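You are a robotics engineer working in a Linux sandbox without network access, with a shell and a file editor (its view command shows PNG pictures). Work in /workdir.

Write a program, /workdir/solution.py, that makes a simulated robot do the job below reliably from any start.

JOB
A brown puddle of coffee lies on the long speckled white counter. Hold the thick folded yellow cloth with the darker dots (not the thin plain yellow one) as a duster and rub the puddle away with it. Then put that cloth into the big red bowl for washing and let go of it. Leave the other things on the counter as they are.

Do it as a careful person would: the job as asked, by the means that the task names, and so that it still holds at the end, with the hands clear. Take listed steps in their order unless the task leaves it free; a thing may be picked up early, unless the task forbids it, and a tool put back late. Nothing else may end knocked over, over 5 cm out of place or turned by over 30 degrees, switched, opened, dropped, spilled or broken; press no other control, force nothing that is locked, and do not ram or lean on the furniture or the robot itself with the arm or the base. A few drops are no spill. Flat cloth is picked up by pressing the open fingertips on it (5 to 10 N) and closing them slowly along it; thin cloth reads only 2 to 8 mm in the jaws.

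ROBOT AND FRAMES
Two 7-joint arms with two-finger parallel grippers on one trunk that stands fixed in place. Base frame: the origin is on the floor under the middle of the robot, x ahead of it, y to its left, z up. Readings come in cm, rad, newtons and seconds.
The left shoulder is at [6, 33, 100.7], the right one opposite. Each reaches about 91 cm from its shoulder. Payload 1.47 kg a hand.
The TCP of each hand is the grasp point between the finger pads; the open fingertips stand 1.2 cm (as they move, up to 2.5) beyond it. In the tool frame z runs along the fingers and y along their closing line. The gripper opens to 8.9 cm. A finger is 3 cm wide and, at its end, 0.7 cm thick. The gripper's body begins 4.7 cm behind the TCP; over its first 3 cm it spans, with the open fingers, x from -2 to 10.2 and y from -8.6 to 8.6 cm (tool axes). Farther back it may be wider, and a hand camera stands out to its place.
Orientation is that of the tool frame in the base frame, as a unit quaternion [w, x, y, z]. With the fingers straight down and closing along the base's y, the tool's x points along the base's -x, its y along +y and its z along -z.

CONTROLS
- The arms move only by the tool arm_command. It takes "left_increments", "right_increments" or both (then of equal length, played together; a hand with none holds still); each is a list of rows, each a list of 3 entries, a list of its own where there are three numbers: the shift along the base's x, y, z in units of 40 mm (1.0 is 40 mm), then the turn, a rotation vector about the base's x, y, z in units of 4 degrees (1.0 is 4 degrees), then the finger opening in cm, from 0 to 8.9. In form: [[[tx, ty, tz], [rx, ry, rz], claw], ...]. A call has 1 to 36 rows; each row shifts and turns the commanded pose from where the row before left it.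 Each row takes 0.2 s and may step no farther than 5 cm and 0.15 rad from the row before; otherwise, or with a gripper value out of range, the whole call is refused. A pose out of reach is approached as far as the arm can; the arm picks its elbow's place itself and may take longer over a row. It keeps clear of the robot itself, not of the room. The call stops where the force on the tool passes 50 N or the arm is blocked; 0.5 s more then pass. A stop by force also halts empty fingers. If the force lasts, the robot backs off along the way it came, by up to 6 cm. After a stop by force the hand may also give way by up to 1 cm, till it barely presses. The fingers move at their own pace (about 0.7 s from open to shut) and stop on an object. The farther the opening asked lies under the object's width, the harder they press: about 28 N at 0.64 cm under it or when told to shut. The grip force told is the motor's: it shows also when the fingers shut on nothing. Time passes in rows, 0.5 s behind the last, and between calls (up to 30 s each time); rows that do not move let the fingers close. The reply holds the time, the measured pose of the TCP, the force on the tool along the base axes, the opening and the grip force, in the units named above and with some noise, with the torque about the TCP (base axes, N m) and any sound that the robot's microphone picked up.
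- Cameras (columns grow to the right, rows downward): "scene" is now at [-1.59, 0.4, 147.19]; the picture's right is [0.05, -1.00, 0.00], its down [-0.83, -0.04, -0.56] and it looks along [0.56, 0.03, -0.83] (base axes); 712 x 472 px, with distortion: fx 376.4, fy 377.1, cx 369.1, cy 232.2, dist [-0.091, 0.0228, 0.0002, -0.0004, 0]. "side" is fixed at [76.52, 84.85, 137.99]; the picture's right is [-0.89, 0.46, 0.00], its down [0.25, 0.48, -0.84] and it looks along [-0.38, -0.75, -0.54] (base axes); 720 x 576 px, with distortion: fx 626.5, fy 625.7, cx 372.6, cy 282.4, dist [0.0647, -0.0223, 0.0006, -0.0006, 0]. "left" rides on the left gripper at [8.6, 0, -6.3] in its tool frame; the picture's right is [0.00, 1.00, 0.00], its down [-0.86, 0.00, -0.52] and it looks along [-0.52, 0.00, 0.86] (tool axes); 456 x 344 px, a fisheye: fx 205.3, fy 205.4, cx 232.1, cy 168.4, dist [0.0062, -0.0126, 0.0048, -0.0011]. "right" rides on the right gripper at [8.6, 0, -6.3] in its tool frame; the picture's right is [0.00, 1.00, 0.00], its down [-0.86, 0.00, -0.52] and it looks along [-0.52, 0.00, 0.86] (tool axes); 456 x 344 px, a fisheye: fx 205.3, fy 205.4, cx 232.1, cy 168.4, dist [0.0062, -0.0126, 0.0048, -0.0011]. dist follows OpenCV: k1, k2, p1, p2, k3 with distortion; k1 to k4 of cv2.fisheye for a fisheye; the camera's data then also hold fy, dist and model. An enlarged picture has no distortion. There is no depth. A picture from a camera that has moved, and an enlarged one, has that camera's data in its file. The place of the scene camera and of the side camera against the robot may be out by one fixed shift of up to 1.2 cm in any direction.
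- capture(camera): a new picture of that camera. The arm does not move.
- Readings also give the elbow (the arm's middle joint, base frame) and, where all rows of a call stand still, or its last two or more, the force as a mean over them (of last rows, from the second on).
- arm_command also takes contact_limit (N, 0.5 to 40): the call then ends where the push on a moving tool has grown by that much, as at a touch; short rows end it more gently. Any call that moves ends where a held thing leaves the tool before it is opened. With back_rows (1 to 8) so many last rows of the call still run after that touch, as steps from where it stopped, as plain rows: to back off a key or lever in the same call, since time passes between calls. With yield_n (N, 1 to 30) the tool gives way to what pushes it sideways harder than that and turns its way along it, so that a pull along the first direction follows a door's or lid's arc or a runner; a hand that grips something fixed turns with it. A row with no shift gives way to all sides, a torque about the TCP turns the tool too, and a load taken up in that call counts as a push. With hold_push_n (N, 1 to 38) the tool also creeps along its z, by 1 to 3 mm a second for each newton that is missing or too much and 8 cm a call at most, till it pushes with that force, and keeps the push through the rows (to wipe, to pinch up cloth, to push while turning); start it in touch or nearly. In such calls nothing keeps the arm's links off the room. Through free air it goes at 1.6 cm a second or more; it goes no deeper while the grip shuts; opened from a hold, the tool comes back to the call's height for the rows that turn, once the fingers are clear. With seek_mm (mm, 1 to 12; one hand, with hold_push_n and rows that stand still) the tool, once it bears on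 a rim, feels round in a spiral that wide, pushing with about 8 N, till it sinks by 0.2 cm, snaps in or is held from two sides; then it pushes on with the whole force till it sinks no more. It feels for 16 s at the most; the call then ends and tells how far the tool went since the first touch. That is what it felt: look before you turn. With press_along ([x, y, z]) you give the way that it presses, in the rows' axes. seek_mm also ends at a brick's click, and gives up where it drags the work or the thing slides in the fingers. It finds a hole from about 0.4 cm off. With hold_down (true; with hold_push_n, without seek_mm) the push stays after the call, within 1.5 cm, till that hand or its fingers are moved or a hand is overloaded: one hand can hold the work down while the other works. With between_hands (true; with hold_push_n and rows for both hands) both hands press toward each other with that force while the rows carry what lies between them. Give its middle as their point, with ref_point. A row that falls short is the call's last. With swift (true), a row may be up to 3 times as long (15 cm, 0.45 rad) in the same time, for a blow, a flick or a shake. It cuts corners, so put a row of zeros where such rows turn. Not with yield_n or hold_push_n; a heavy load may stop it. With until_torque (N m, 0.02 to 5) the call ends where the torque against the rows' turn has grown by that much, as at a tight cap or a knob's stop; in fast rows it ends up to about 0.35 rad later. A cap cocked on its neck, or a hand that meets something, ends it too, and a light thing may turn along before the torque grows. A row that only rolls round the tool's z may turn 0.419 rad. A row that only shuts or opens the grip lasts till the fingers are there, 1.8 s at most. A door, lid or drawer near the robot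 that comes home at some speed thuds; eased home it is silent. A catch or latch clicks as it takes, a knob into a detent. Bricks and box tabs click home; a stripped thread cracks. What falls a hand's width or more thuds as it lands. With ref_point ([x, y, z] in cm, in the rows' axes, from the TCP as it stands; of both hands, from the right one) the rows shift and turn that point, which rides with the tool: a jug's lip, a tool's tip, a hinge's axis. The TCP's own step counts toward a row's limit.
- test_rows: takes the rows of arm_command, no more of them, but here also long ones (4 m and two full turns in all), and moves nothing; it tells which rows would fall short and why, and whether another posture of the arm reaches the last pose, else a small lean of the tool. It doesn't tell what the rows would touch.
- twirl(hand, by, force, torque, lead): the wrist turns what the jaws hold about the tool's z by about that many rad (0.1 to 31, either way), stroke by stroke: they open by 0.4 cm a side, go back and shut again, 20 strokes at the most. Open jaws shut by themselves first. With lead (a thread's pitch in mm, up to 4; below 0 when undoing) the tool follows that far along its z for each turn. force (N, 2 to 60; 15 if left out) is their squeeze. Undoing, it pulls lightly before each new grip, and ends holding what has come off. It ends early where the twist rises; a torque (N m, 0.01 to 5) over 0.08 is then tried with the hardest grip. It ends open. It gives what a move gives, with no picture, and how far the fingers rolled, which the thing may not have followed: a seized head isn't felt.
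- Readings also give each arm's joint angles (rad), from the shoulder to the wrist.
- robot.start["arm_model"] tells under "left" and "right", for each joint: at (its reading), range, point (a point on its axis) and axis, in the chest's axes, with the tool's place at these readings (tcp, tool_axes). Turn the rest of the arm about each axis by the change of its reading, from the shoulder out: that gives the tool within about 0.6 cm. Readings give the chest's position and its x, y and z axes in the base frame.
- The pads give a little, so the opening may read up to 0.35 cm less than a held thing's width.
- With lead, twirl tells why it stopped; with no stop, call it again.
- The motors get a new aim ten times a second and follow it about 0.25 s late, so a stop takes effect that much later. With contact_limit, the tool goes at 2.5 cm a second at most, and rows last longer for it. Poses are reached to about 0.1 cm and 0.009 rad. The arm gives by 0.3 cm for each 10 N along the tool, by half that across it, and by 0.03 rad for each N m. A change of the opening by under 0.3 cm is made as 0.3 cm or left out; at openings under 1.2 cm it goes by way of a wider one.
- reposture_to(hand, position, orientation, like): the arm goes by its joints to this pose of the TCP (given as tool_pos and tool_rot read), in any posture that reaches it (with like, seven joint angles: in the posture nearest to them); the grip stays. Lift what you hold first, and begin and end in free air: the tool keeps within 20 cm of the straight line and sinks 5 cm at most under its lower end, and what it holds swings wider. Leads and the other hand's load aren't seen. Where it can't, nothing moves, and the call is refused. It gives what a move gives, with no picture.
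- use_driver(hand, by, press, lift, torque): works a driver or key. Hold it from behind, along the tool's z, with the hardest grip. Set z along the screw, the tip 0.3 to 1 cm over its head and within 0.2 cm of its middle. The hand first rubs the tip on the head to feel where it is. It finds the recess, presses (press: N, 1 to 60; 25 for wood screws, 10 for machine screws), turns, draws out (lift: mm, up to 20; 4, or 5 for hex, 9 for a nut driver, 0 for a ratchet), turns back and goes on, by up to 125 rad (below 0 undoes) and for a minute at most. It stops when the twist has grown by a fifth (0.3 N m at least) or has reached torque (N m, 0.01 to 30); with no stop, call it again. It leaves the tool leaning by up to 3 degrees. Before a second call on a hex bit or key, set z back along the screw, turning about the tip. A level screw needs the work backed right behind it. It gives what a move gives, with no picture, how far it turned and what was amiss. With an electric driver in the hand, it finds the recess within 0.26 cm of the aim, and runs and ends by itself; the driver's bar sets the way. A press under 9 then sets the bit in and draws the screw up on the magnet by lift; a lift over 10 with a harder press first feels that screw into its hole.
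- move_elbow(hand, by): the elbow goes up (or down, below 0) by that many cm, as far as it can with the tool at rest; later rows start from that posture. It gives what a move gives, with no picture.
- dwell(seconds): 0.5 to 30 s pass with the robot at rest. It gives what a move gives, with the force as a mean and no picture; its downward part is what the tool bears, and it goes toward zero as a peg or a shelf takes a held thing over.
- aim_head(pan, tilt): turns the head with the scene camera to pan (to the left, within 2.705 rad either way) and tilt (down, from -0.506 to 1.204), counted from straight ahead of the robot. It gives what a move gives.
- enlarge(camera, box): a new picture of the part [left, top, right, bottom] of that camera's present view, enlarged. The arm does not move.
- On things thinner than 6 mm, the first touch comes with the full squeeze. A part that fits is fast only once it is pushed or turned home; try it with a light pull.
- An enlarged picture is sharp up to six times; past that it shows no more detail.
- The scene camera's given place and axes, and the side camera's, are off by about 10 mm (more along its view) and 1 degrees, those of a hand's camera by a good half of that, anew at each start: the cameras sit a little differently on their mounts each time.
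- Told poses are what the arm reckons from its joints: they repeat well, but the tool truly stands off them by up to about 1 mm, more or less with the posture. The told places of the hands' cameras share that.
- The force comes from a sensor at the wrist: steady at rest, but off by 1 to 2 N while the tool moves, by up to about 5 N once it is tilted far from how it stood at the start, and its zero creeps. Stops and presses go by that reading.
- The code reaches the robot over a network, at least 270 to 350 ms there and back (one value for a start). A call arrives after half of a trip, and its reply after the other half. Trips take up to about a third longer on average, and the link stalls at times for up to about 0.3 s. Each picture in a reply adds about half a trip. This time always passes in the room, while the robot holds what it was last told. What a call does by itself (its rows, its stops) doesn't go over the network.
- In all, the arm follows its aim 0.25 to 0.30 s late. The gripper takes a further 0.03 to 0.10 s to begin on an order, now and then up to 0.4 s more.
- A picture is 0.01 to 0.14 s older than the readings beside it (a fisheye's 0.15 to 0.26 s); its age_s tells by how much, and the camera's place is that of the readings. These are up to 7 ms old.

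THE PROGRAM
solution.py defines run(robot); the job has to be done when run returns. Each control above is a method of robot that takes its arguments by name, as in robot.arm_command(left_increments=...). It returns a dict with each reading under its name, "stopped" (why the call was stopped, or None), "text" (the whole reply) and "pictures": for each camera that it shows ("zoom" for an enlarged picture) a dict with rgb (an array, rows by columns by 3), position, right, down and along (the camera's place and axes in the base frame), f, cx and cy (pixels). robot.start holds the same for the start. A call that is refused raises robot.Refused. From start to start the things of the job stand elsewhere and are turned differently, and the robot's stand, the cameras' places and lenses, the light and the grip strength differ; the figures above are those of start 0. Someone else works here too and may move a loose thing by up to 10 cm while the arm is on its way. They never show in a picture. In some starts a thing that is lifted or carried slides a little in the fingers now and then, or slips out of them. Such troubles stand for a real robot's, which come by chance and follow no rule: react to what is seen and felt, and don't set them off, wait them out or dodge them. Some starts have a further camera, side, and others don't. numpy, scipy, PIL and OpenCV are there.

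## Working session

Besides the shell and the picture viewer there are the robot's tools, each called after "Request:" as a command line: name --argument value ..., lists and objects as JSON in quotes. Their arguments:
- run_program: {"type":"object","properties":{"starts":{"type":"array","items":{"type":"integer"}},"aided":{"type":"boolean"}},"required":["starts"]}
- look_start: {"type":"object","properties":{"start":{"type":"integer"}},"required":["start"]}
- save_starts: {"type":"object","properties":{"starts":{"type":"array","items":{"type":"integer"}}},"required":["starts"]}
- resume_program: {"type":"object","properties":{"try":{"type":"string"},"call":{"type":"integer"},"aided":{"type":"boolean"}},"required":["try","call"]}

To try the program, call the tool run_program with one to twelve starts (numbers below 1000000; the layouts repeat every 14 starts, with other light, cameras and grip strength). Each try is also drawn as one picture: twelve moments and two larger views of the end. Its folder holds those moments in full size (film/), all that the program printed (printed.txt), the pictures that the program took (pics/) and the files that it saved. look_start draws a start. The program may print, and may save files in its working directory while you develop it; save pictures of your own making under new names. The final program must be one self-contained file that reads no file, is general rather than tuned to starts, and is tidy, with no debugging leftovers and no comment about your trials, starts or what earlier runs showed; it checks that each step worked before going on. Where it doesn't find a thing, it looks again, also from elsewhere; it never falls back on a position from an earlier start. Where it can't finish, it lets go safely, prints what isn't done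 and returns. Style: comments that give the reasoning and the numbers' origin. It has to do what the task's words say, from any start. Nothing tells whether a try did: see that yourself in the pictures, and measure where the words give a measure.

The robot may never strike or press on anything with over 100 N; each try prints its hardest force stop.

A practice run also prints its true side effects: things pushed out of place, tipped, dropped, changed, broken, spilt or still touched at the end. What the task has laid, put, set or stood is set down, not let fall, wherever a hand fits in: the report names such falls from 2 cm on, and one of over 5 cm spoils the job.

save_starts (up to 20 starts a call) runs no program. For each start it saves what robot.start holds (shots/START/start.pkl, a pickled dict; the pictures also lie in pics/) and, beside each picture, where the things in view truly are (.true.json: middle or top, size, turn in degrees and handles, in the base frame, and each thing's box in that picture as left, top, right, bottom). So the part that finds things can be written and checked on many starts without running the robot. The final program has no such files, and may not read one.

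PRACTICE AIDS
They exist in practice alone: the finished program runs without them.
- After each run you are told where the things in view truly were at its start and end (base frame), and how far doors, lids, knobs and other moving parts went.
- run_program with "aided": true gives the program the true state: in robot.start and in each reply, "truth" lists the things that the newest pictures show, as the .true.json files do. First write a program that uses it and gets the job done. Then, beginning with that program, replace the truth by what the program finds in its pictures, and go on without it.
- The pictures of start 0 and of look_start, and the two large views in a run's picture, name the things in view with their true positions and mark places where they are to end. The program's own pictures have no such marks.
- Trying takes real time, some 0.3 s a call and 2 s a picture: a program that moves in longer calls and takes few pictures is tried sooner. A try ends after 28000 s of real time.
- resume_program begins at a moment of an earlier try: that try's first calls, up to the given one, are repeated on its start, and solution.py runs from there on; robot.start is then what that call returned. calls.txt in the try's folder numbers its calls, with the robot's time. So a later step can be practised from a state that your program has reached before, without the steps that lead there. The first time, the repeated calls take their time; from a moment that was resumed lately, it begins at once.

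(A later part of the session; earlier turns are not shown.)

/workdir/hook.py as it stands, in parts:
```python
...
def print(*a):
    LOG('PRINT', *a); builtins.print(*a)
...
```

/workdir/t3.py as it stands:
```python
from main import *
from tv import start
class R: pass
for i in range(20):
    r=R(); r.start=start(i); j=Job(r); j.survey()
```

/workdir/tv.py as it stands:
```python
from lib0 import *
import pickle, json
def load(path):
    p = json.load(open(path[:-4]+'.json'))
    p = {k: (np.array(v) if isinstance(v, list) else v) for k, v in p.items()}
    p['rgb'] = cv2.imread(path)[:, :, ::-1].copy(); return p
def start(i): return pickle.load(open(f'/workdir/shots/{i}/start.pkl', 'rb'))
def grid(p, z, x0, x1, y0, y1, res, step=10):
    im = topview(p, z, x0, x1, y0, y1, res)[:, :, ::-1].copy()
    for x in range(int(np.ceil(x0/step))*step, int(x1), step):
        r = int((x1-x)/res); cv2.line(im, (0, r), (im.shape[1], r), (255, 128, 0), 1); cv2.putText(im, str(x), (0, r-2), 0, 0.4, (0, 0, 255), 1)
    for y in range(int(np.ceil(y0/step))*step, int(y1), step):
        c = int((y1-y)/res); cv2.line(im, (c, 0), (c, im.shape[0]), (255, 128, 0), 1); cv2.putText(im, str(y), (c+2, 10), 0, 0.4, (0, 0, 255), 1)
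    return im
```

Create /workdir/main.py:
```python
"""Rub the coffee puddle away with the dotted yellow cloth, then lay the cloth in the red bowl.

The folded cloth is too thick and stiff to be pinched up from above. So the right hand slides it
until it overhangs the counter's front edge; the left hand takes it there by its faces, rubs with
it and lays it in the bowl, while the right hand's camera watches from the side.

Lengths are in cm, angles in degrees and forces in N, in the base frame unless said otherwise.
"""
from collections import namedtuple

import cv2
import numpy as np
from scipy.spatial.transform import Rotation as Rot

# Measured sizes of the things; where they lie is always taken from the pictures.
CLOTH_SIDE, CLOTH_THICK = 16.4, 2.0
BOWL_RADIUS, BOWL_HEIGHT = 11.1, 9.1
FREE_STRIP = 26                 # the other things stand at least this far behind the counter's edge

# From the robot's description.
OPEN = 8.9
CAMERA = (8.6, 0, -6.3)         # the hand camera in the tool frame
WORKSPACE = (20, 100, -85, 85)  # x and y ranges that the arms reach ahead of the trunk

OVERHANG = 2.9                  # room for a finger pad; from about 4.5 on the cloth droops
GRIP_PITCH = 30                 # the fingers' slope: flat enough to slip under the cloth
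WIPE_PITCH = 60                 # steep enough to bend the cloth's free part onto the counter
CARRY = BOWL_HEIGHT + 20.5      # TCP over the counter: the cloth hangs 18 under it and clears the rim
# A posture of the right arm with its elbow outward, which leaves the middle to the left arm.
ELBOW_OUT = [1.95, -0.8, -2.2, 1.35, 0.6, 1.73, -1.9]

# Depth is the extent that lies nearer to x, width the other; yaw is within 45 degrees either way.
Cloth = namedtuple('Cloth', 'centre yaw depth width flat dots points')


class Setback(Exception):
    """A step failed in a way that looking again and taking the cloth anew can mend."""


class Unfinished(Exception):
    """The job cannot go on."""


# ---------------------------------------------------------------- seeing

def project(pic, points):
    """Pixel columns and rows of points in space (OpenCV's lens models), and which are in view."""
    d = points - pic['position']
    x, y, z = d @ pic['right'], d @ pic['down'], d @ pic['along']
    k = pic.get('dist')
    r = np.hypot(x, y) + 1e-9
    angle = np.arctan2(r, z)
    if pic.get('model') == 'fisheye':
        bent = angle * np.polyval([k[3], k[2], k[1], k[0], 1], angle ** 2)
        a, b = x / r * bent, y / r * bent
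    else:
        a, b = x / np.maximum(z, 0.1), y / np.maximum(z, 0.1)
        if k is not None:
            r2 = a * a + b * b
            gain = np.polyval([k[4], k[1], k[0], 1], r2)
            a, b = (a * gain + 2 * k[2] * a * b + k[3] * (r2 + 2 * a * a),
                    b * gain + 2 * k[3] * a * b + k[2] * (r2 + 2 * b * b))
    u, v = pic['f'] * a + pic['cx'], pic.get('fy', pic['f']) * b + pic['cy']
    rows, cols = pic['rgb'].shape[:2]
    # The fisheye's image circle ends just beyond 1.07 rad.
    seen = (angle < 1.07) & (u >= 0) & (u <= cols - 1) & (v >= 0) & (v <= rows - 1)
    return u.astype(np.float32), v.astype(np.float32), seen


def white_of(pic):
    """The colour of white in this picture: that of its brightest nearly grey parts."""
    px = cv2.blur(pic['rgb'], (5, 5))[::3, ::3].reshape(-1, 3).astype(np.float32) + 1
    px = px[px.min(1) > 0.7 * px.max(1)]
    if len(px) < 100:
        return np.float32([220, 220, 220])
    return np.median(px[px.sum(1) >= np.percentile(px.sum(1), 70)], axis=0)


def around(point, reach):
    """The square area about a point, as x and y ranges."""
    return point[0] - reach, point[0] + reach, point[1] - reach, point[1] + reach


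class Plan:
    """A picture redrawn as a true-to-scale plan of the level at height z, with white made 1."""

    CELL = 0.2  # about a hand camera's pixel at working distance

    def __init__(self, pic, z, area):
        self.x, self.y = np.meshgrid(np.arange(area[0], area[1], self.CELL),
                                     np.arange(area[2], area[3], self.CELL), indexing='ij')
        u, v, self.seen = project(pic, np.dstack([self.x, self.y, np.full_like(self.x, z)]))
        self.rgb = cv2.remap(pic['rgb'], u, v, cv2.INTER_LINEAR) / white_of(pic)
        self.rgb[~self.seen] = 0
        self.hue, self.sat, self.val = cv2.split(cv2.cvtColor(self.rgb, cv2.COLOR_RGB2HSV))
        # The hues of cloth, coffee and bowl, each with half the way to the next as its spread.
        self.yellow = self.coloured(53, 14, 0.3)
        self.brown = self.coloured(25, 14, 0.35)
        self.red = self.coloured(0, 13, 0.45)

    def coloured(self, hue, spread, saturation):
        return (abs((self.hue - hue + 180) % 360 - 180) < spread) & (self.sat > saturation) & (self.val > 0.2)

    def blur(self, image, cm):
        return cv2.GaussianBlur(image.astype(np.float32), (0, 0), cm / self.CELL)

    def disc(self, radius):
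        n = 2 * round(radius / self.CELL) + 1
        return cv2.getStructuringElement(cv2.MORPH_ELLIPSE, (n, n))

    def grow(self, mask, cm):
        """The mask widened by that much, or narrowed where it is negative."""
        return (cv2.dilate if cm > 0 else cv2.erode)(mask.astype(np.uint8), self.disc(abs(cm))) > 0

    def blobs(self, mask, least, most):
        """The mask's patches with an area in that range (cm2), rid of pinholes and thin strands."""
        mask = self.grow(self.grow(self.grow(mask, 0.4), -1.0), 0.6)
        count, labels, stats, _ = cv2.connectedComponentsWithStats(mask.astype(np.uint8))
        areas = stats[:, cv2.CC_STAT_AREA] * self.CELL ** 2
        return [labels == i for i in range(1, count) if least < areas[i] < most]

    def points(self, mask):
        return np.column_stack([self.x[mask], self.y[mask]]).astype(np.float32)


def find_cloth(pic, top, area=WORKSPACE, least_dots=10):
    """The yellow patch with the most dots. The cloth shows 5 x 5; grain fakes a few on a plain one."""
    plan = Plan(pic, top + CLOTH_THICK, area)
    light = plan.rgb[..., 0] + plan.rgb[..., 1]
    found = []
    for blob in plan.blobs(plan.yellow, 60, 600):  # from a quarter of the cloth to twice its area
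        # Dots lie 3 apart: each is the darkest place within 1, and darker than the cloth around it.
        inner = plan.grow(blob, -1.4)
        shade = plan.blur(light, 0.3) * plan.blur(inner, 1.2) / (plan.blur(light * inner, 1.2) + 1e-6)
        dots = np.count_nonzero(inner & (shade < 0.99) & (shade == cv2.erode(shade, plan.disc(1.0))))
        points = plan.points(blob)
        centre, size, angle = cv2.minAreaRect(points)
        yaw = (angle + 45) % 90 - 45
        depth, width = size if round((angle - yaw) / 90) % 2 == 0 else size[::-1]
        flat = max(abs(depth - CLOTH_SIDE), abs(width - CLOTH_SIDE)) < CLOTH_THICK
        if dots >= least_dots:
            found.append(Cloth(np.array(centre), yaw, depth, width, flat, dots, points))
    return max(found, key=lambda cloth: cloth.dots, default=None)


def find_edge(pic, top, area):
    """The x of the counter's front edge: the strongest straight step up to 6 cm of white."""
    plan = Plan(pic, top, area)
    # Everything darker than the floor counts as floor, so that the robot's black foot makes no step.
    light = plan.blur(plan.val, 0.2).clip(0.7, 1.0)
    usable = plan.grow(plan.seen & (plan.sat < 0.25), -0.6)
    rows = len(plan.x)
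    best, edge = 0.08, None  # the speckle, averaged along 8 cm (40 cells), makes smaller steps
    for slope in np.arange(-0.1, 0.101, 0.01):
        row = np.round((plan.x - area[0] - slope * (plan.y - plan.y.mean())) / plan.CELL).astype(int)
        ok = usable & (row >= 0) & (row < rows)
        count = np.bincount(row[ok], minlength=rows)
        profile = np.bincount(row[ok], light[ok], rows) / np.maximum(count, 1)
        for i in range(4, rows - 30):
            step = profile[i:i + 4].mean() - profile[i - 4:i].mean()
            if step > best and count[i - 4:i + 30].min() > 40 and profile[i + 2:i + 30].min() > 0.75:
                best, edge = step, area[0] + (i - 0.5) * plan.CELL
    return edge


def find_bowl(pic, top, area=WORKSPACE):
    """The middle of the bowl: of a circle at rim height that is red inside and not red outside."""
    plan = Plan(pic, top + BOWL_HEIGHT, area)
    n = int((BOWL_RADIUS + 1.5) / plan.CELL)
    r = np.hypot(*np.mgrid[-n:n + 1, -n:n + 1]) * plan.CELL - BOWL_RADIUS
    inside, outside = (r > -1.5) & (r <= 0), (r > 0) & (r <= 1.5)
    ring = inside / inside.sum() - outside / outside.sum()
    score = cv2.filter2D(plan.red.astype(np.float32), -1, ring, borderType=cv2.BORDER_CONSTANT)
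    at = np.unravel_index(score.argmax(), score.shape)
    # The score is the share of the rim that shows; a hand may hide over half of it.
    return np.array([plan.x[at], plan.y[at]]) if score[at] > 0.35 else None


def find_puddle(pic, top, area=WORKSPACE):
    """The points of the puddle: a brown patch wider than a comb, with bare counter all round it."""
    plan = Plan(pic, top, area)
    bare = (plan.sat < 0.2) & (plan.blur(plan.val, 0.5) > 0.6)
    found = []
    for blob in plan.blobs(plan.brown, 15, 250):
        surroundings = plan.grow(blob, 3.5) & ~plan.grow(blob, 1.5) & ~plan.yellow
        if plan.grow(blob, -2.2).any() and bare[surroundings].mean() > 0.8:
            found.append(plan.points(blob))
    return max(found, key=len, default=None)


def find_film(pic, top, spot):
    """The points near the spot where coffee still tints the counter: it takes more blue than green."""
    plan = Plan(pic, top, around(spot, 10))
    counter = plan.seen & ~plan.grow(plan.yellow | plan.red, 1.5) & (plan.blur(plan.val, 0.5) > 0.3)
    green, blue = (plan.blur(plan.rgb[..., i] * counter, 0.6) for i in (1, 2))
    tint = 1 - blue / (green + 1e-6)
    inner = np.hypot(plan.x - spot[0], plan.y - spot[1]) < 7.5
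    # Speckle and grain alone stray by up to 0.025 from the tint of the counter farther out.
    return plan.points(counter & inner & (tint > np.median(tint[counter & ~inner]) + 0.03))


def crossing(rays):
    """The point nearest to all rays, each given as origin and direction."""
    across = [np.eye(3) - np.outer(d, d) / (d @ d) for _, d in rays]
    return np.linalg.solve(sum(across), sum(a @ origin for a, (origin, _) in zip(across, rays)))


# ---------------------------------------------------------------- moving

def pointing_down(yaw=0.0):
    """Fingers down; at yaw 0 they close along y, at yaw 90 along x with the camera on the right."""
    return Rot.from_euler('z', yaw, degrees=True) * Rot.from_quat([0, 1, 0, 0])


def pointing_ahead(pitch, yaw=0.0):
    """Fingers ahead and sloping down by pitch, one above the other, with the camera on the right."""
    return Rot.from_euler('yz', [pitch - 90, yaw], degrees=True) * pointing_down(90)


def fingertip(opening):
    """The lower fingertip in the tool frame. It swings on an arc: 1.2 beyond the TCP open, 2.5 shut."""
    return np.array([0, opening / 2, np.sqrt(5.5 ** 2 - (opening / 2 - 0.9) ** 2) - 3.0])


def jaw_pose(tip, opening, yaw=0.0):
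    """The gripping hand's position, turn and opening that put its lower fingertip at tip."""
    turn = pointing_ahead(GRIP_PITCH, yaw)
    return np.array(tip) - turn.apply(fingertip(opening)), turn, opening


class Arm:
    """One arm, with its last readings and the finger opening last asked of it."""

    def __init__(self, robot, side):
        self.robot, self.side = robot, side
        self.note(robot.start)
        self.home = self.pos
        self.claw = OPEN

    def note(self, reply):
        self.pos = np.array(reply[self.side + '_tool_pos'], float)
        self.rot = Rot.from_quat(np.roll(reply[self.side + '_tool_rot'], -1))
        self.width = reply[self.side + '_gripper_width']

    def follow(self, poses, step, settle=0, **options):
        """Go through the poses, step cm a row, after settle still rows; tell why it stopped, if so."""
        pos, rot, claw = self.pos, self.rot, self.claw
        rows = [[[0, 0, 0], [0, 0, 0], claw]] * settle
        for goal, turn, opening in poses:
            shift, spin = np.array(goal, float) - pos, (turn * rot.inv()).as_rotvec(degrees=True)
            # A row may turn 8.6 degrees, and the fingers keep up with 0.8 a row.
            n = int(np.ceil(max(1, np.linalg.norm(shift) / step, np.linalg.norm(spin) / min(6.5, 3.5 * step),
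                                abs(opening - claw) / 0.8)))
            rows += [[(shift / n / 4).tolist(), (spin / n / 4).tolist(), float(c)]
                     for c in np.linspace(claw, opening, n + 1)[1:]]
            pos, rot, claw = pos + shift, turn, opening
        self.claw = claw
        for i in range(0, len(rows), 36):
            reply = self.robot.arm_command(**{self.side + '_increments': rows[i:i + 36]}, **options)
            self.note(reply)
            if reply['stopped']:
                return reply['stopped']
        return None

    def go(self, goal, turn=None, opening=None, step=4.0, slack=0.8):
        """Go straight to a pose, and check that the hand got there with what it holds."""
        pose = goal, self.rot if turn is None else turn, self.claw if opening is None else opening
        for _ in range(3):
            stopped = self.follow([pose], step)
            self.check_hold()
            if np.linalg.norm(self.pos - goal) < slack:
                return
            if stopped and 'left the tool' not in stopped:  # the opening tells if it really has left
                break
        raise Setback(f'the {self.side} hand did not get to {np.round(goal)}: {stopped or "out of reach"}')

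    def reposture(self, goal, turn, like):
        """Go to a pose in about that posture, or else in any."""
        try:
            self.note(self.robot.reposture_to(hand=self.side, position=[float(c) for c in goal],
                                              orientation=np.roll(turn.as_quat(), 1).tolist(), like=like))
        except self.robot.Refused:
            self.go(goal, turn, slack=6)

    def feel(self, shift, limit=3, step=0.3):
        """Creep by shift until a touch, and tell if there was one. 3 N is just over the sensor's error."""
        return self.follow([(self.pos + shift, self.rot, self.claw)], step, contact_limit=limit) is not None

    def grip(self, opening):
        self.claw = opening
        self.follow([], 1, settle=3)

    def holds_cloth(self):
        return self.claw == 0 and self.width > CLOTH_THICK / 2

    def check_hold(self):
        if self.claw == 0 and not self.holds_cloth():
            raise Setback('the cloth is not in the fingers')

    def look(self):
        return self.robot.capture(camera=self.side)['pictures'][self.side]


# ---------------------------------------------------------------- the job

class Job:
    def __init__(self, robot):
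        self.robot = robot
        self.left, self.right = Arm(robot, 'left'), Arm(robot, 'right')
        self.top = self.edge = None                  # the counter's height and the x of its front edge
        self.puddle = self.bowl = self.cloth = None  # the puddle's points; the others' middles
        self.top_felt = self.taken = self.rubbed = self.clean = self.placed = False

    # -------- finding the things

    def scene(self):
        return self.robot.capture(camera='scene')['pictures']['scene']

    def views(self):
        """New pictures: from where the cameras are, then with free hands and head sweeping the counter."""
        yield self.right.look()
        yield self.left.look()
        yield self.scene()
        for arm, y in ((self.right, -45), (self.left, 45), (self.right, -15), (self.left, 15)):
            if not arm.holds_cloth():
                arm.go([arm.home[0], y, arm.home[2]], pointing_down(), OPEN, slack=20)
                yield arm.look()
            self.robot.aim_head(pan=y / 100, tilt=0.9)
            yield self.scene()

    def search(self, name, finder, at_hand=()):
        """What the finder finds in the pictures at hand, or else in new ones."""
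        for pictures in (at_hand, self.views()):
            for pic in pictures:
                found = finder(pic)
                if found is not None:
                    return found
        raise Unfinished(f'the {name} was not found')

    def survey(self):
        """Find everything roughly. The counter's height is where two lines of sight to the puddle meet."""
        left, right, scene = (self.robot.start['pictures'][name] for name in ('left', 'right', 'scene'))
        usual_top, rays = 85, []  # any usual counter height serves to pick the puddle out

        def sight(pic):
            puddle = find_puddle(pic, usual_top)
            if puddle is not None and all(np.linalg.norm(pic['position'] - origin) > 15 for origin, _ in rays):
                rays.append((pic['position'], np.r_[puddle.mean(0), usual_top] - pic['position']))
            return crossing(rays)[2] if len(rays) > 1 else None

        top = self.search('puddle', sight, (right, left, scene))
        self.puddle = self.search('puddle', lambda pic: find_puddle(pic, top), (right, left, scene))
        self.cloth = self.search('dotted cloth', lambda pic: find_cloth(pic, top), (right, scene, left)).centre
        self.bowl = self.search('red bowl', lambda pic: find_bowl(pic, top), (left, scene, right))
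        x, y = self.puddle.mean(0)
        self.edge = self.search("counter's edge", lambda pic: find_edge(pic, top, (x - 35, x, y - 30, y + 30)),
                                (right, left, scene))
        self.top = top

    def follow_bowl(self, pic, slack=0):
        """Note where the bowl stands now, if that differs by more than this view's error."""
        bowl = find_bowl(pic, self.top, around(self.bowl, 30))
        if bowl is not None and np.linalg.norm(bowl - self.bowl) > slack:
            self.bowl = bowl

    def look_at_cloth(self):
        """See cloth and edge in one picture from over the edge, so that the camera's error cancels."""
        turn = pointing_down(-30)  # mid-range for the right wrist
        for _ in range(4):
            y = self.cloth[1]
            self.right.go([self.edge + 2, y, self.top + 28] - turn.apply(CAMERA), turn, OPEN, slack=6)
            pic = self.right.look()
            cloth = find_cloth(pic, self.top, around(self.cloth, 30), least_dots=5)  # it may lie doubled
            if cloth is None:
                self.cloth = self.search('dotted cloth', lambda view: find_cloth(view, self.top)).centre
                continue
            self.cloth = cloth.centre
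            if abs(cloth.centre[1] - y) < 6:
                self.edge = find_edge(pic, self.top, (self.edge - 4, self.edge + 10, y - 22, y + 22)) or self.edge
                puddle = find_puddle(pic, self.top, around(self.puddle.mean(0), 15))
                if puddle is not None and len(puddle) > 0.75 * len(self.puddle):  # not hidden, not half wiped
                    self.puddle = puddle
                return cloth
        raise Setback('the cloth was not seen from above')

    def look_into_bowl(self):
        """Look down with the left hand, note whether the cloth is in the bowl, and give the cloth."""
        pic, y = self.left.look(), self.left.pos[1]
        self.follow_bowl(pic)
        # In the bowl it leans on the wall, on average about 3 higher than on the counter.
        cloth = find_cloth(pic, self.top + 3, (self.edge - 10, self.edge + FREE_STRIP + 6, y - 30, y + 30), 0)
        self.placed = cloth is not None and np.linalg.norm(cloth.centre - self.bowl) < BOWL_RADIUS / 2
        return cloth

    # -------- the steps

    def touch_down(self, arm, spot, yaw, above):
        """Set the fingertips on the spot, feeling the last way from that height; tell if they touch."""
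        arm.go([*spot, self.top + 14], pointing_down(yaw))
        arm.go([*spot, self.top + above])
        return arm.feel([0, 0, -1.5 - above])

    def drag(self, arm, shift, yaw):
        """Slide what is under the fingertips; the pads hold the cloth better than the counter does."""
        arm.follow([(arm.pos + [*shift, 0], pointing_down(yaw), arm.claw)], 1.2, settle=3, hold_push_n=7)

    def slide_cloth_to_edge(self):
        """Lay the cloth square to the edge and overhanging it, just right of the puddle."""
        arm, length = self.right, CLOTH_SIDE
        for attempt in range(10):
            cloth = self.look_at_cloth()
            near, far = cloth.centre[0] - cloth.depth / 2, cloth.centre[0] + cloth.depth / 2
            y = min(self.puddle[:, 1].min() - CLOTH_SIDE / 2 - 2.5, self.bowl[1] - 24)
            miss = np.array([self.edge - OVERHANG - near, y - cloth.centre[1]])
            if near > self.edge:
                length = cloth.depth
            elif miss[0] > 1.5 or cloth.depth < length - 2.5:
                # It droops, and stays so until it has been drawn wholly back onto the counter.
                miss[0] = self.edge + CLOTH_SIDE + 3 - far
            if self.top_felt and abs(miss[0]) < 0.6 and abs(miss[1]) < 2.5 and abs(cloth.yaw) < 7:
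                return cloth

            if cloth.flat:  # press on its middle, and turn the wrist evenly about a yaw it is easy in
                x, yaw = max(min(cloth.centre[0], self.edge + 16), near + 4), -22 + cloth.yaw / 2
            else:           # fingers slide off a heap's slope, and pulling at a side opens it out
                x, yaw = (near + 2.5, cloth.centre[0], far - 3)[attempt % 3], cloth.yaw
            x = np.clip(x, self.edge + 3, self.edge + FREE_STRIP - 6)
            # The TCP meets a flat cloth 3.2 over the counter, whose seen height may be off by 3.
            touched = self.touch_down(arm, [x, cloth.centre[1]], yaw, 4.5 if self.top_felt and cloth.flat else 9)
            top = self.top if self.top_felt else arm.pos[2] - fingertip(OPEN)[2] - CLOTH_THICK
            # If someone has moved the cloth by over 3 meanwhile, a finger may be on the bare counter.
            under = find_cloth(arm.look(), top, around(arm.pos, 22), least_dots=0)
            if touched and under is not None and np.linalg.norm(under.centre - cloth.centre) < 3:
                self.top, self.top_felt = top, True
                lag = 0.3 * miss / max(np.linalg.norm(miss), 0.3)  # arm and pads give before it slides
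                self.drag(arm, miss + lag, yaw - cloth.yaw)
                self.cloth = cloth.centre + miss
            arm.go(arm.pos + [0, 0, 6])
        raise Unfinished('the cloth does not come to lie on the edge')

    def check_cloth_stays(self, cloth):
        """Make sure from the side, where the view is good to about 2, that the cloth lies as it did."""
        now = find_cloth(self.right.look(), self.top, around(cloth.centre, 25), least_dots=0)
        if now is None or np.linalg.norm(now.centre - cloth.centre) > 3 or abs(now.yaw) > 12:
            raise Setback('the cloth has been moved')

    def grip_cloth(self, cloth):
        """Take the overhanging side of the cloth between the left fingers."""
        arm, top, y = self.left, self.top, cloth.centre[1]
        self.follow_bowl(arm.look())
        # From here the right camera sees cloth, puddle and bowl past the left arm.
        sideways = Rot.from_euler('x', 75, degrees=True) * pointing_down(-90)
        self.right.reposture([self.edge + 8, y - 22, top + 30], sideways, ELBOW_OUT)
        self.right.go([self.edge + 17, y - 22, top + 27], sideways, slack=6)

        # Come down before the overhang, yawed to keep the wrist off the right shoulder, until the lower
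        # fingertip is level with the counter's front face and the upper one is over the cloth.
        gap, low = 7.0 if cloth.flat else OPEN, top - 2.7
        arm.go([self.edge - 5, y + 14, top + 25], pointing_ahead(90), gap)
        arm.go([self.edge - 8, y + 3, top + 17], pointing_ahead(50, -15), step=3)
        arm.go(*jaw_pose([self.edge - 7, y, low], gap, -15), step=3)
        self.check_cloth_stays(cloth)
        arm.go(*jaw_pose([self.edge - 2, y, low], gap), step=1)
        if not arm.feel([4, 0, 0]):
            raise Setback("the counter's edge was not felt")

        # The lower fingertip rises just clear of the felt face, lifts the cloth's side and slips
        # farther under it, while the jaws narrow to the cloth's thickness.
        edge = (arm.pos + arm.rot.apply(fingertip(gap)))[0]
        arm.follow([jaw_pose([edge - 0.4, y, low + 0.3], gap), jaw_pose([edge - 0.4, y, top + 1.0], gap - 2.4),
                    jaw_pose([edge + 0.8, y, top + 1.4], gap - 3.8), jaw_pose([edge + 0.8, y, top + 1.5], gap - 5)], 0.6)
        arm.grip(0)
        arm.check_hold()
        if cloth.flat:
            self.check_cloth_stays(cloth)
        self.taken = True

    def rub(self):
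        """Rub to and fro along the counter, over the whole puddle and then wherever a film is left."""
        arm, spot, start = self.left, self.puddle.mean(0), self.left.pos[1]
        # The part of the cloth that bears on the counter lies half a cloth ahead of the TCP,
        # and it begins to bear when the TCP is about 6 over the counter.
        ahead, lanes, reach = CLOTH_SIDE / 2, (1.5, 1.5, 0, -1.5, -1.5), 5
        arm.go([spot[0] + lanes[0] - ahead, start, self.top + 6.2], pointing_ahead(WIPE_PITCH), step=0.8)
        arm.feel([0, 0, -3])
        for trip in range(14):
            pic = self.right.look()
            self.follow_bowl(pic, slack=4)
            if trip < len(lanes):
                lane = lanes[trip]
            else:
                film = find_film(pic, self.top, spot) - spot
                self.clean = len(film) < 10  # 0.4 cm2
                if self.clean:
                    break
                lane = np.clip(np.percentile(film[:, 0], (85, 50, 15)[trip % 3]), -4, 4)
                reach = max(reach, film[:, 1].max() + 2)
            # Turn where the cloth's middle has passed the puddle, or before its side meets the bowl.
            end = min(spot[1] + reach, self.bowl[1] - BOWL_RADIUS - CLOTH_SIDE / 2)
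            x, z = spot[0] + lane - ahead, arm.pos[2]
            arm.follow([([x, end, z], arm.rot, 0), ([x, start, z], arm.rot, 0)], 1.5, settle=2,
                       hold_push_n=6, press_along=[0, 0, -1])
            arm.check_hold()
        self.rubbed = True

    def lower_into_bowl(self):
        """Lower the hanging cloth into the middle of the bowl until it bears on it."""
        arm, rim, carry = self.left, self.top + BOWL_HEIGHT, self.top + CARRY
        ahead = 3.0  # from the sloping fingers the cloth's lower side hangs this far ahead of the TCP
        for _ in range(6):
            aim = self.bowl
            arm.go([aim[0] - ahead, aim[1], carry], step=2.5)
            self.bowl = self.search('red bowl', lambda pic: find_bowl(pic, self.top), [arm.look()])
            if np.linalg.norm(self.bowl - aim) > 1.2:
                continue
            before = find_bowl(self.right.look(), self.top, around(self.bowl, 30))
            arm.go([self.bowl[0] - ahead, self.bowl[1], carry - 2], step=1.5)
            arm.feel([0, 0, rim + 1.5 - arm.pos[2]], limit=6, step=0.5)  # the hand itself stays over the rim
            arm.check_hold()
            after = find_bowl(self.right.look(), self.top, around(self.bowl, 30))
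            moved = before is not None and after is not None and np.linalg.norm(after - before) > 4
            if arm.pos[2] < rim + 6 and not moved:  # two thirds of the cloth are in
                return
            arm.go([*arm.pos[:2], carry], step=2)
            if not moved:  # it hangs straighter than thought and has met the near wall
                ahead -= 2
        raise Setback('the cloth does not go down into the bowl')

    def put_in_bowl(self):
        """Carry the cloth along the middle of the free strip, where a slip does no harm, and set it in."""
        arm, x, carry = self.left, self.edge + FREE_STRIP / 2 - 1, self.top + CARRY
        # The left arm reaches this height only near the middle; the rising cloth must miss the bowl.
        y = min(self.puddle[:, 1].mean() - 4, self.bowl[1] - 26)
        arm.go([x, y, carry], pointing_ahead(WIPE_PITCH), step=2, slack=2)
        arm.go([x, self.bowl[1] - 4, carry], step=2.5)
        self.lower_into_bowl()
        arm.grip(2 * CLOTH_THICK)
        arm.go(arm.pos + [-4, 0, 12], step=1.5)  # back along the fingers, so that they slip off the cloth
        arm.go([self.bowl[0] - 4.5, self.bowl[1], carry])
        self.look_into_bowl()
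        if not self.placed:
            raise Setback('the cloth is not in the bowl')

    # -------- mending setbacks

    def fetch_back(self):
        """Find a lost cloth; tuck it in if it is on the bowl, or draw it to where the right hand works."""
        arm, y = self.left, self.left.pos[1]
        arm.go([*arm.pos[:2], self.top + CARRY], opening=2 * CLOTH_THICK, slack=6)
        for _ in range(5):
            # Turned so, the hand has its slim side to the bowl, and its camera looks to the left.
            arm.go([self.edge + FREE_STRIP / 2, max(y - 6, -5), self.top + CARRY], pointing_down(90))
            cloth = self.look_into_bowl()
            if self.placed or cloth is None:
                return
            self.cloth = cloth.centre
            if cloth.centre[1] < min(0, self.bowl[1] - 24):  # the open right hand misses rim and left arm
                return
            if abs(cloth.centre[1] - y) > 10:
                y = cloth.centre[1]
                continue
            distance = np.linalg.norm(cloth.points - self.bowl, axis=1)
            if np.median(distance) < BOWL_RADIUS:
                arm.go([*cloth.points[distance < np.median(distance)].mean(0), self.top + BOWL_HEIGHT + 8])
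                arm.feel([0, 0, -11.5], limit=5, step=0.5)  # the gripper's body stays over the rim
            else:  # the bowl is light: press on the half that is farther from it
                spot = cloth.points[distance > np.median(distance)].mean(0)
                spot[0] = np.clip(spot[0], self.edge + 3, self.edge + FREE_STRIP - 6)
                if self.touch_down(arm, spot, 90, BOWL_HEIGHT + 3):
                    self.drag(arm, [self.edge + 11, min(-5, self.bowl[1] - 30)] - cloth.centre, 90)
            arm.go([*arm.pos[:2], self.top + BOWL_HEIGHT + 8])
            y = arm.pos[1]

    def let_go(self):
        """Lay the cloth on the counter if it is held, and take the left hand home."""
        arm, high = self.left, self.top + CARRY
        if arm.holds_cloth() and arm.pos[2] > self.top + 8:
            x, y = self.edge + FREE_STRIP / 2, min(self.puddle[:, 1].mean(), self.bowl[1] - 26)
            way = [*arm.pos[:2], high], [x, y, high], [x, y, self.top + 16], [x - CLOTH_SIDE / 2, y, self.top + 6.2]
            arm.follow([(point, arm.rot, 0) for point in way], 2)
        if arm.claw == 0:
            arm.grip(7.0)
        if arm.pos[2] < self.top + 8:  # a finger may be under the cloth
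            arm.go([self.edge - 8, *arm.pos[1:]], step=1.5, slack=3)
        if arm.pos[2] < self.top + 24:
            arm.go([*arm.pos[:2], self.top + 25], pointing_ahead(90), step=3, slack=6)
        arm.go(arm.home, pointing_down(), OPEN, slack=10)

    def work(self):
        """Do the steps in their order; after a setback take the cloth anew and go on with what is left."""
        for _ in range(6):
            try:
                self.grip_cloth(self.slide_cloth_to_edge())
                if not self.rubbed:
                    self.rub()
                self.put_in_bowl()
            except Setback as why:
                print(f'Setback: {why}.')
                if self.taken and not self.left.holds_cloth():
                    self.fetch_back()
                self.taken = False
                self.let_go()
            if self.placed:
                return

    def withdraw(self):
        """Leave both hands empty and well over the counter."""
        if self.top is not None:
            self.let_go()
            self.right.go([*self.right.pos[:2], max(self.right.pos[2], self.top + 20)], slack=6)


def run(robot):
    job = Job(robot)
    try:
        job.survey()
        job.work()
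    except (Setback, Unfinished, robot.Refused) as why:
        print(f'Stopped: {why}.')
    try:
        job.withdraw()
    except (Setback, robot.Refused) as why:
        print(f'The hands are not fully drawn back: {why}.')
    if not job.clean:
        print('Not done: the puddle is not wholly rubbed away.')
    if not job.placed:
        print('Not done: the cloth is not in the bowl.')
```

```text
Existing file was successfully overwritten at /workdir/main.py
```

```bash
cd /workdir && cat main.py hook.py > solution.py && python3 -c "import solution" && python3 t3.py && awk 'length > 120' main.py
```

```text
                    jaw_pose([edge + 0.8, y, top + 1.4], gap - 3.8), jaw_pose([edge + 0.8, y, top + 1.5], gap - 5)], 0.6)
```

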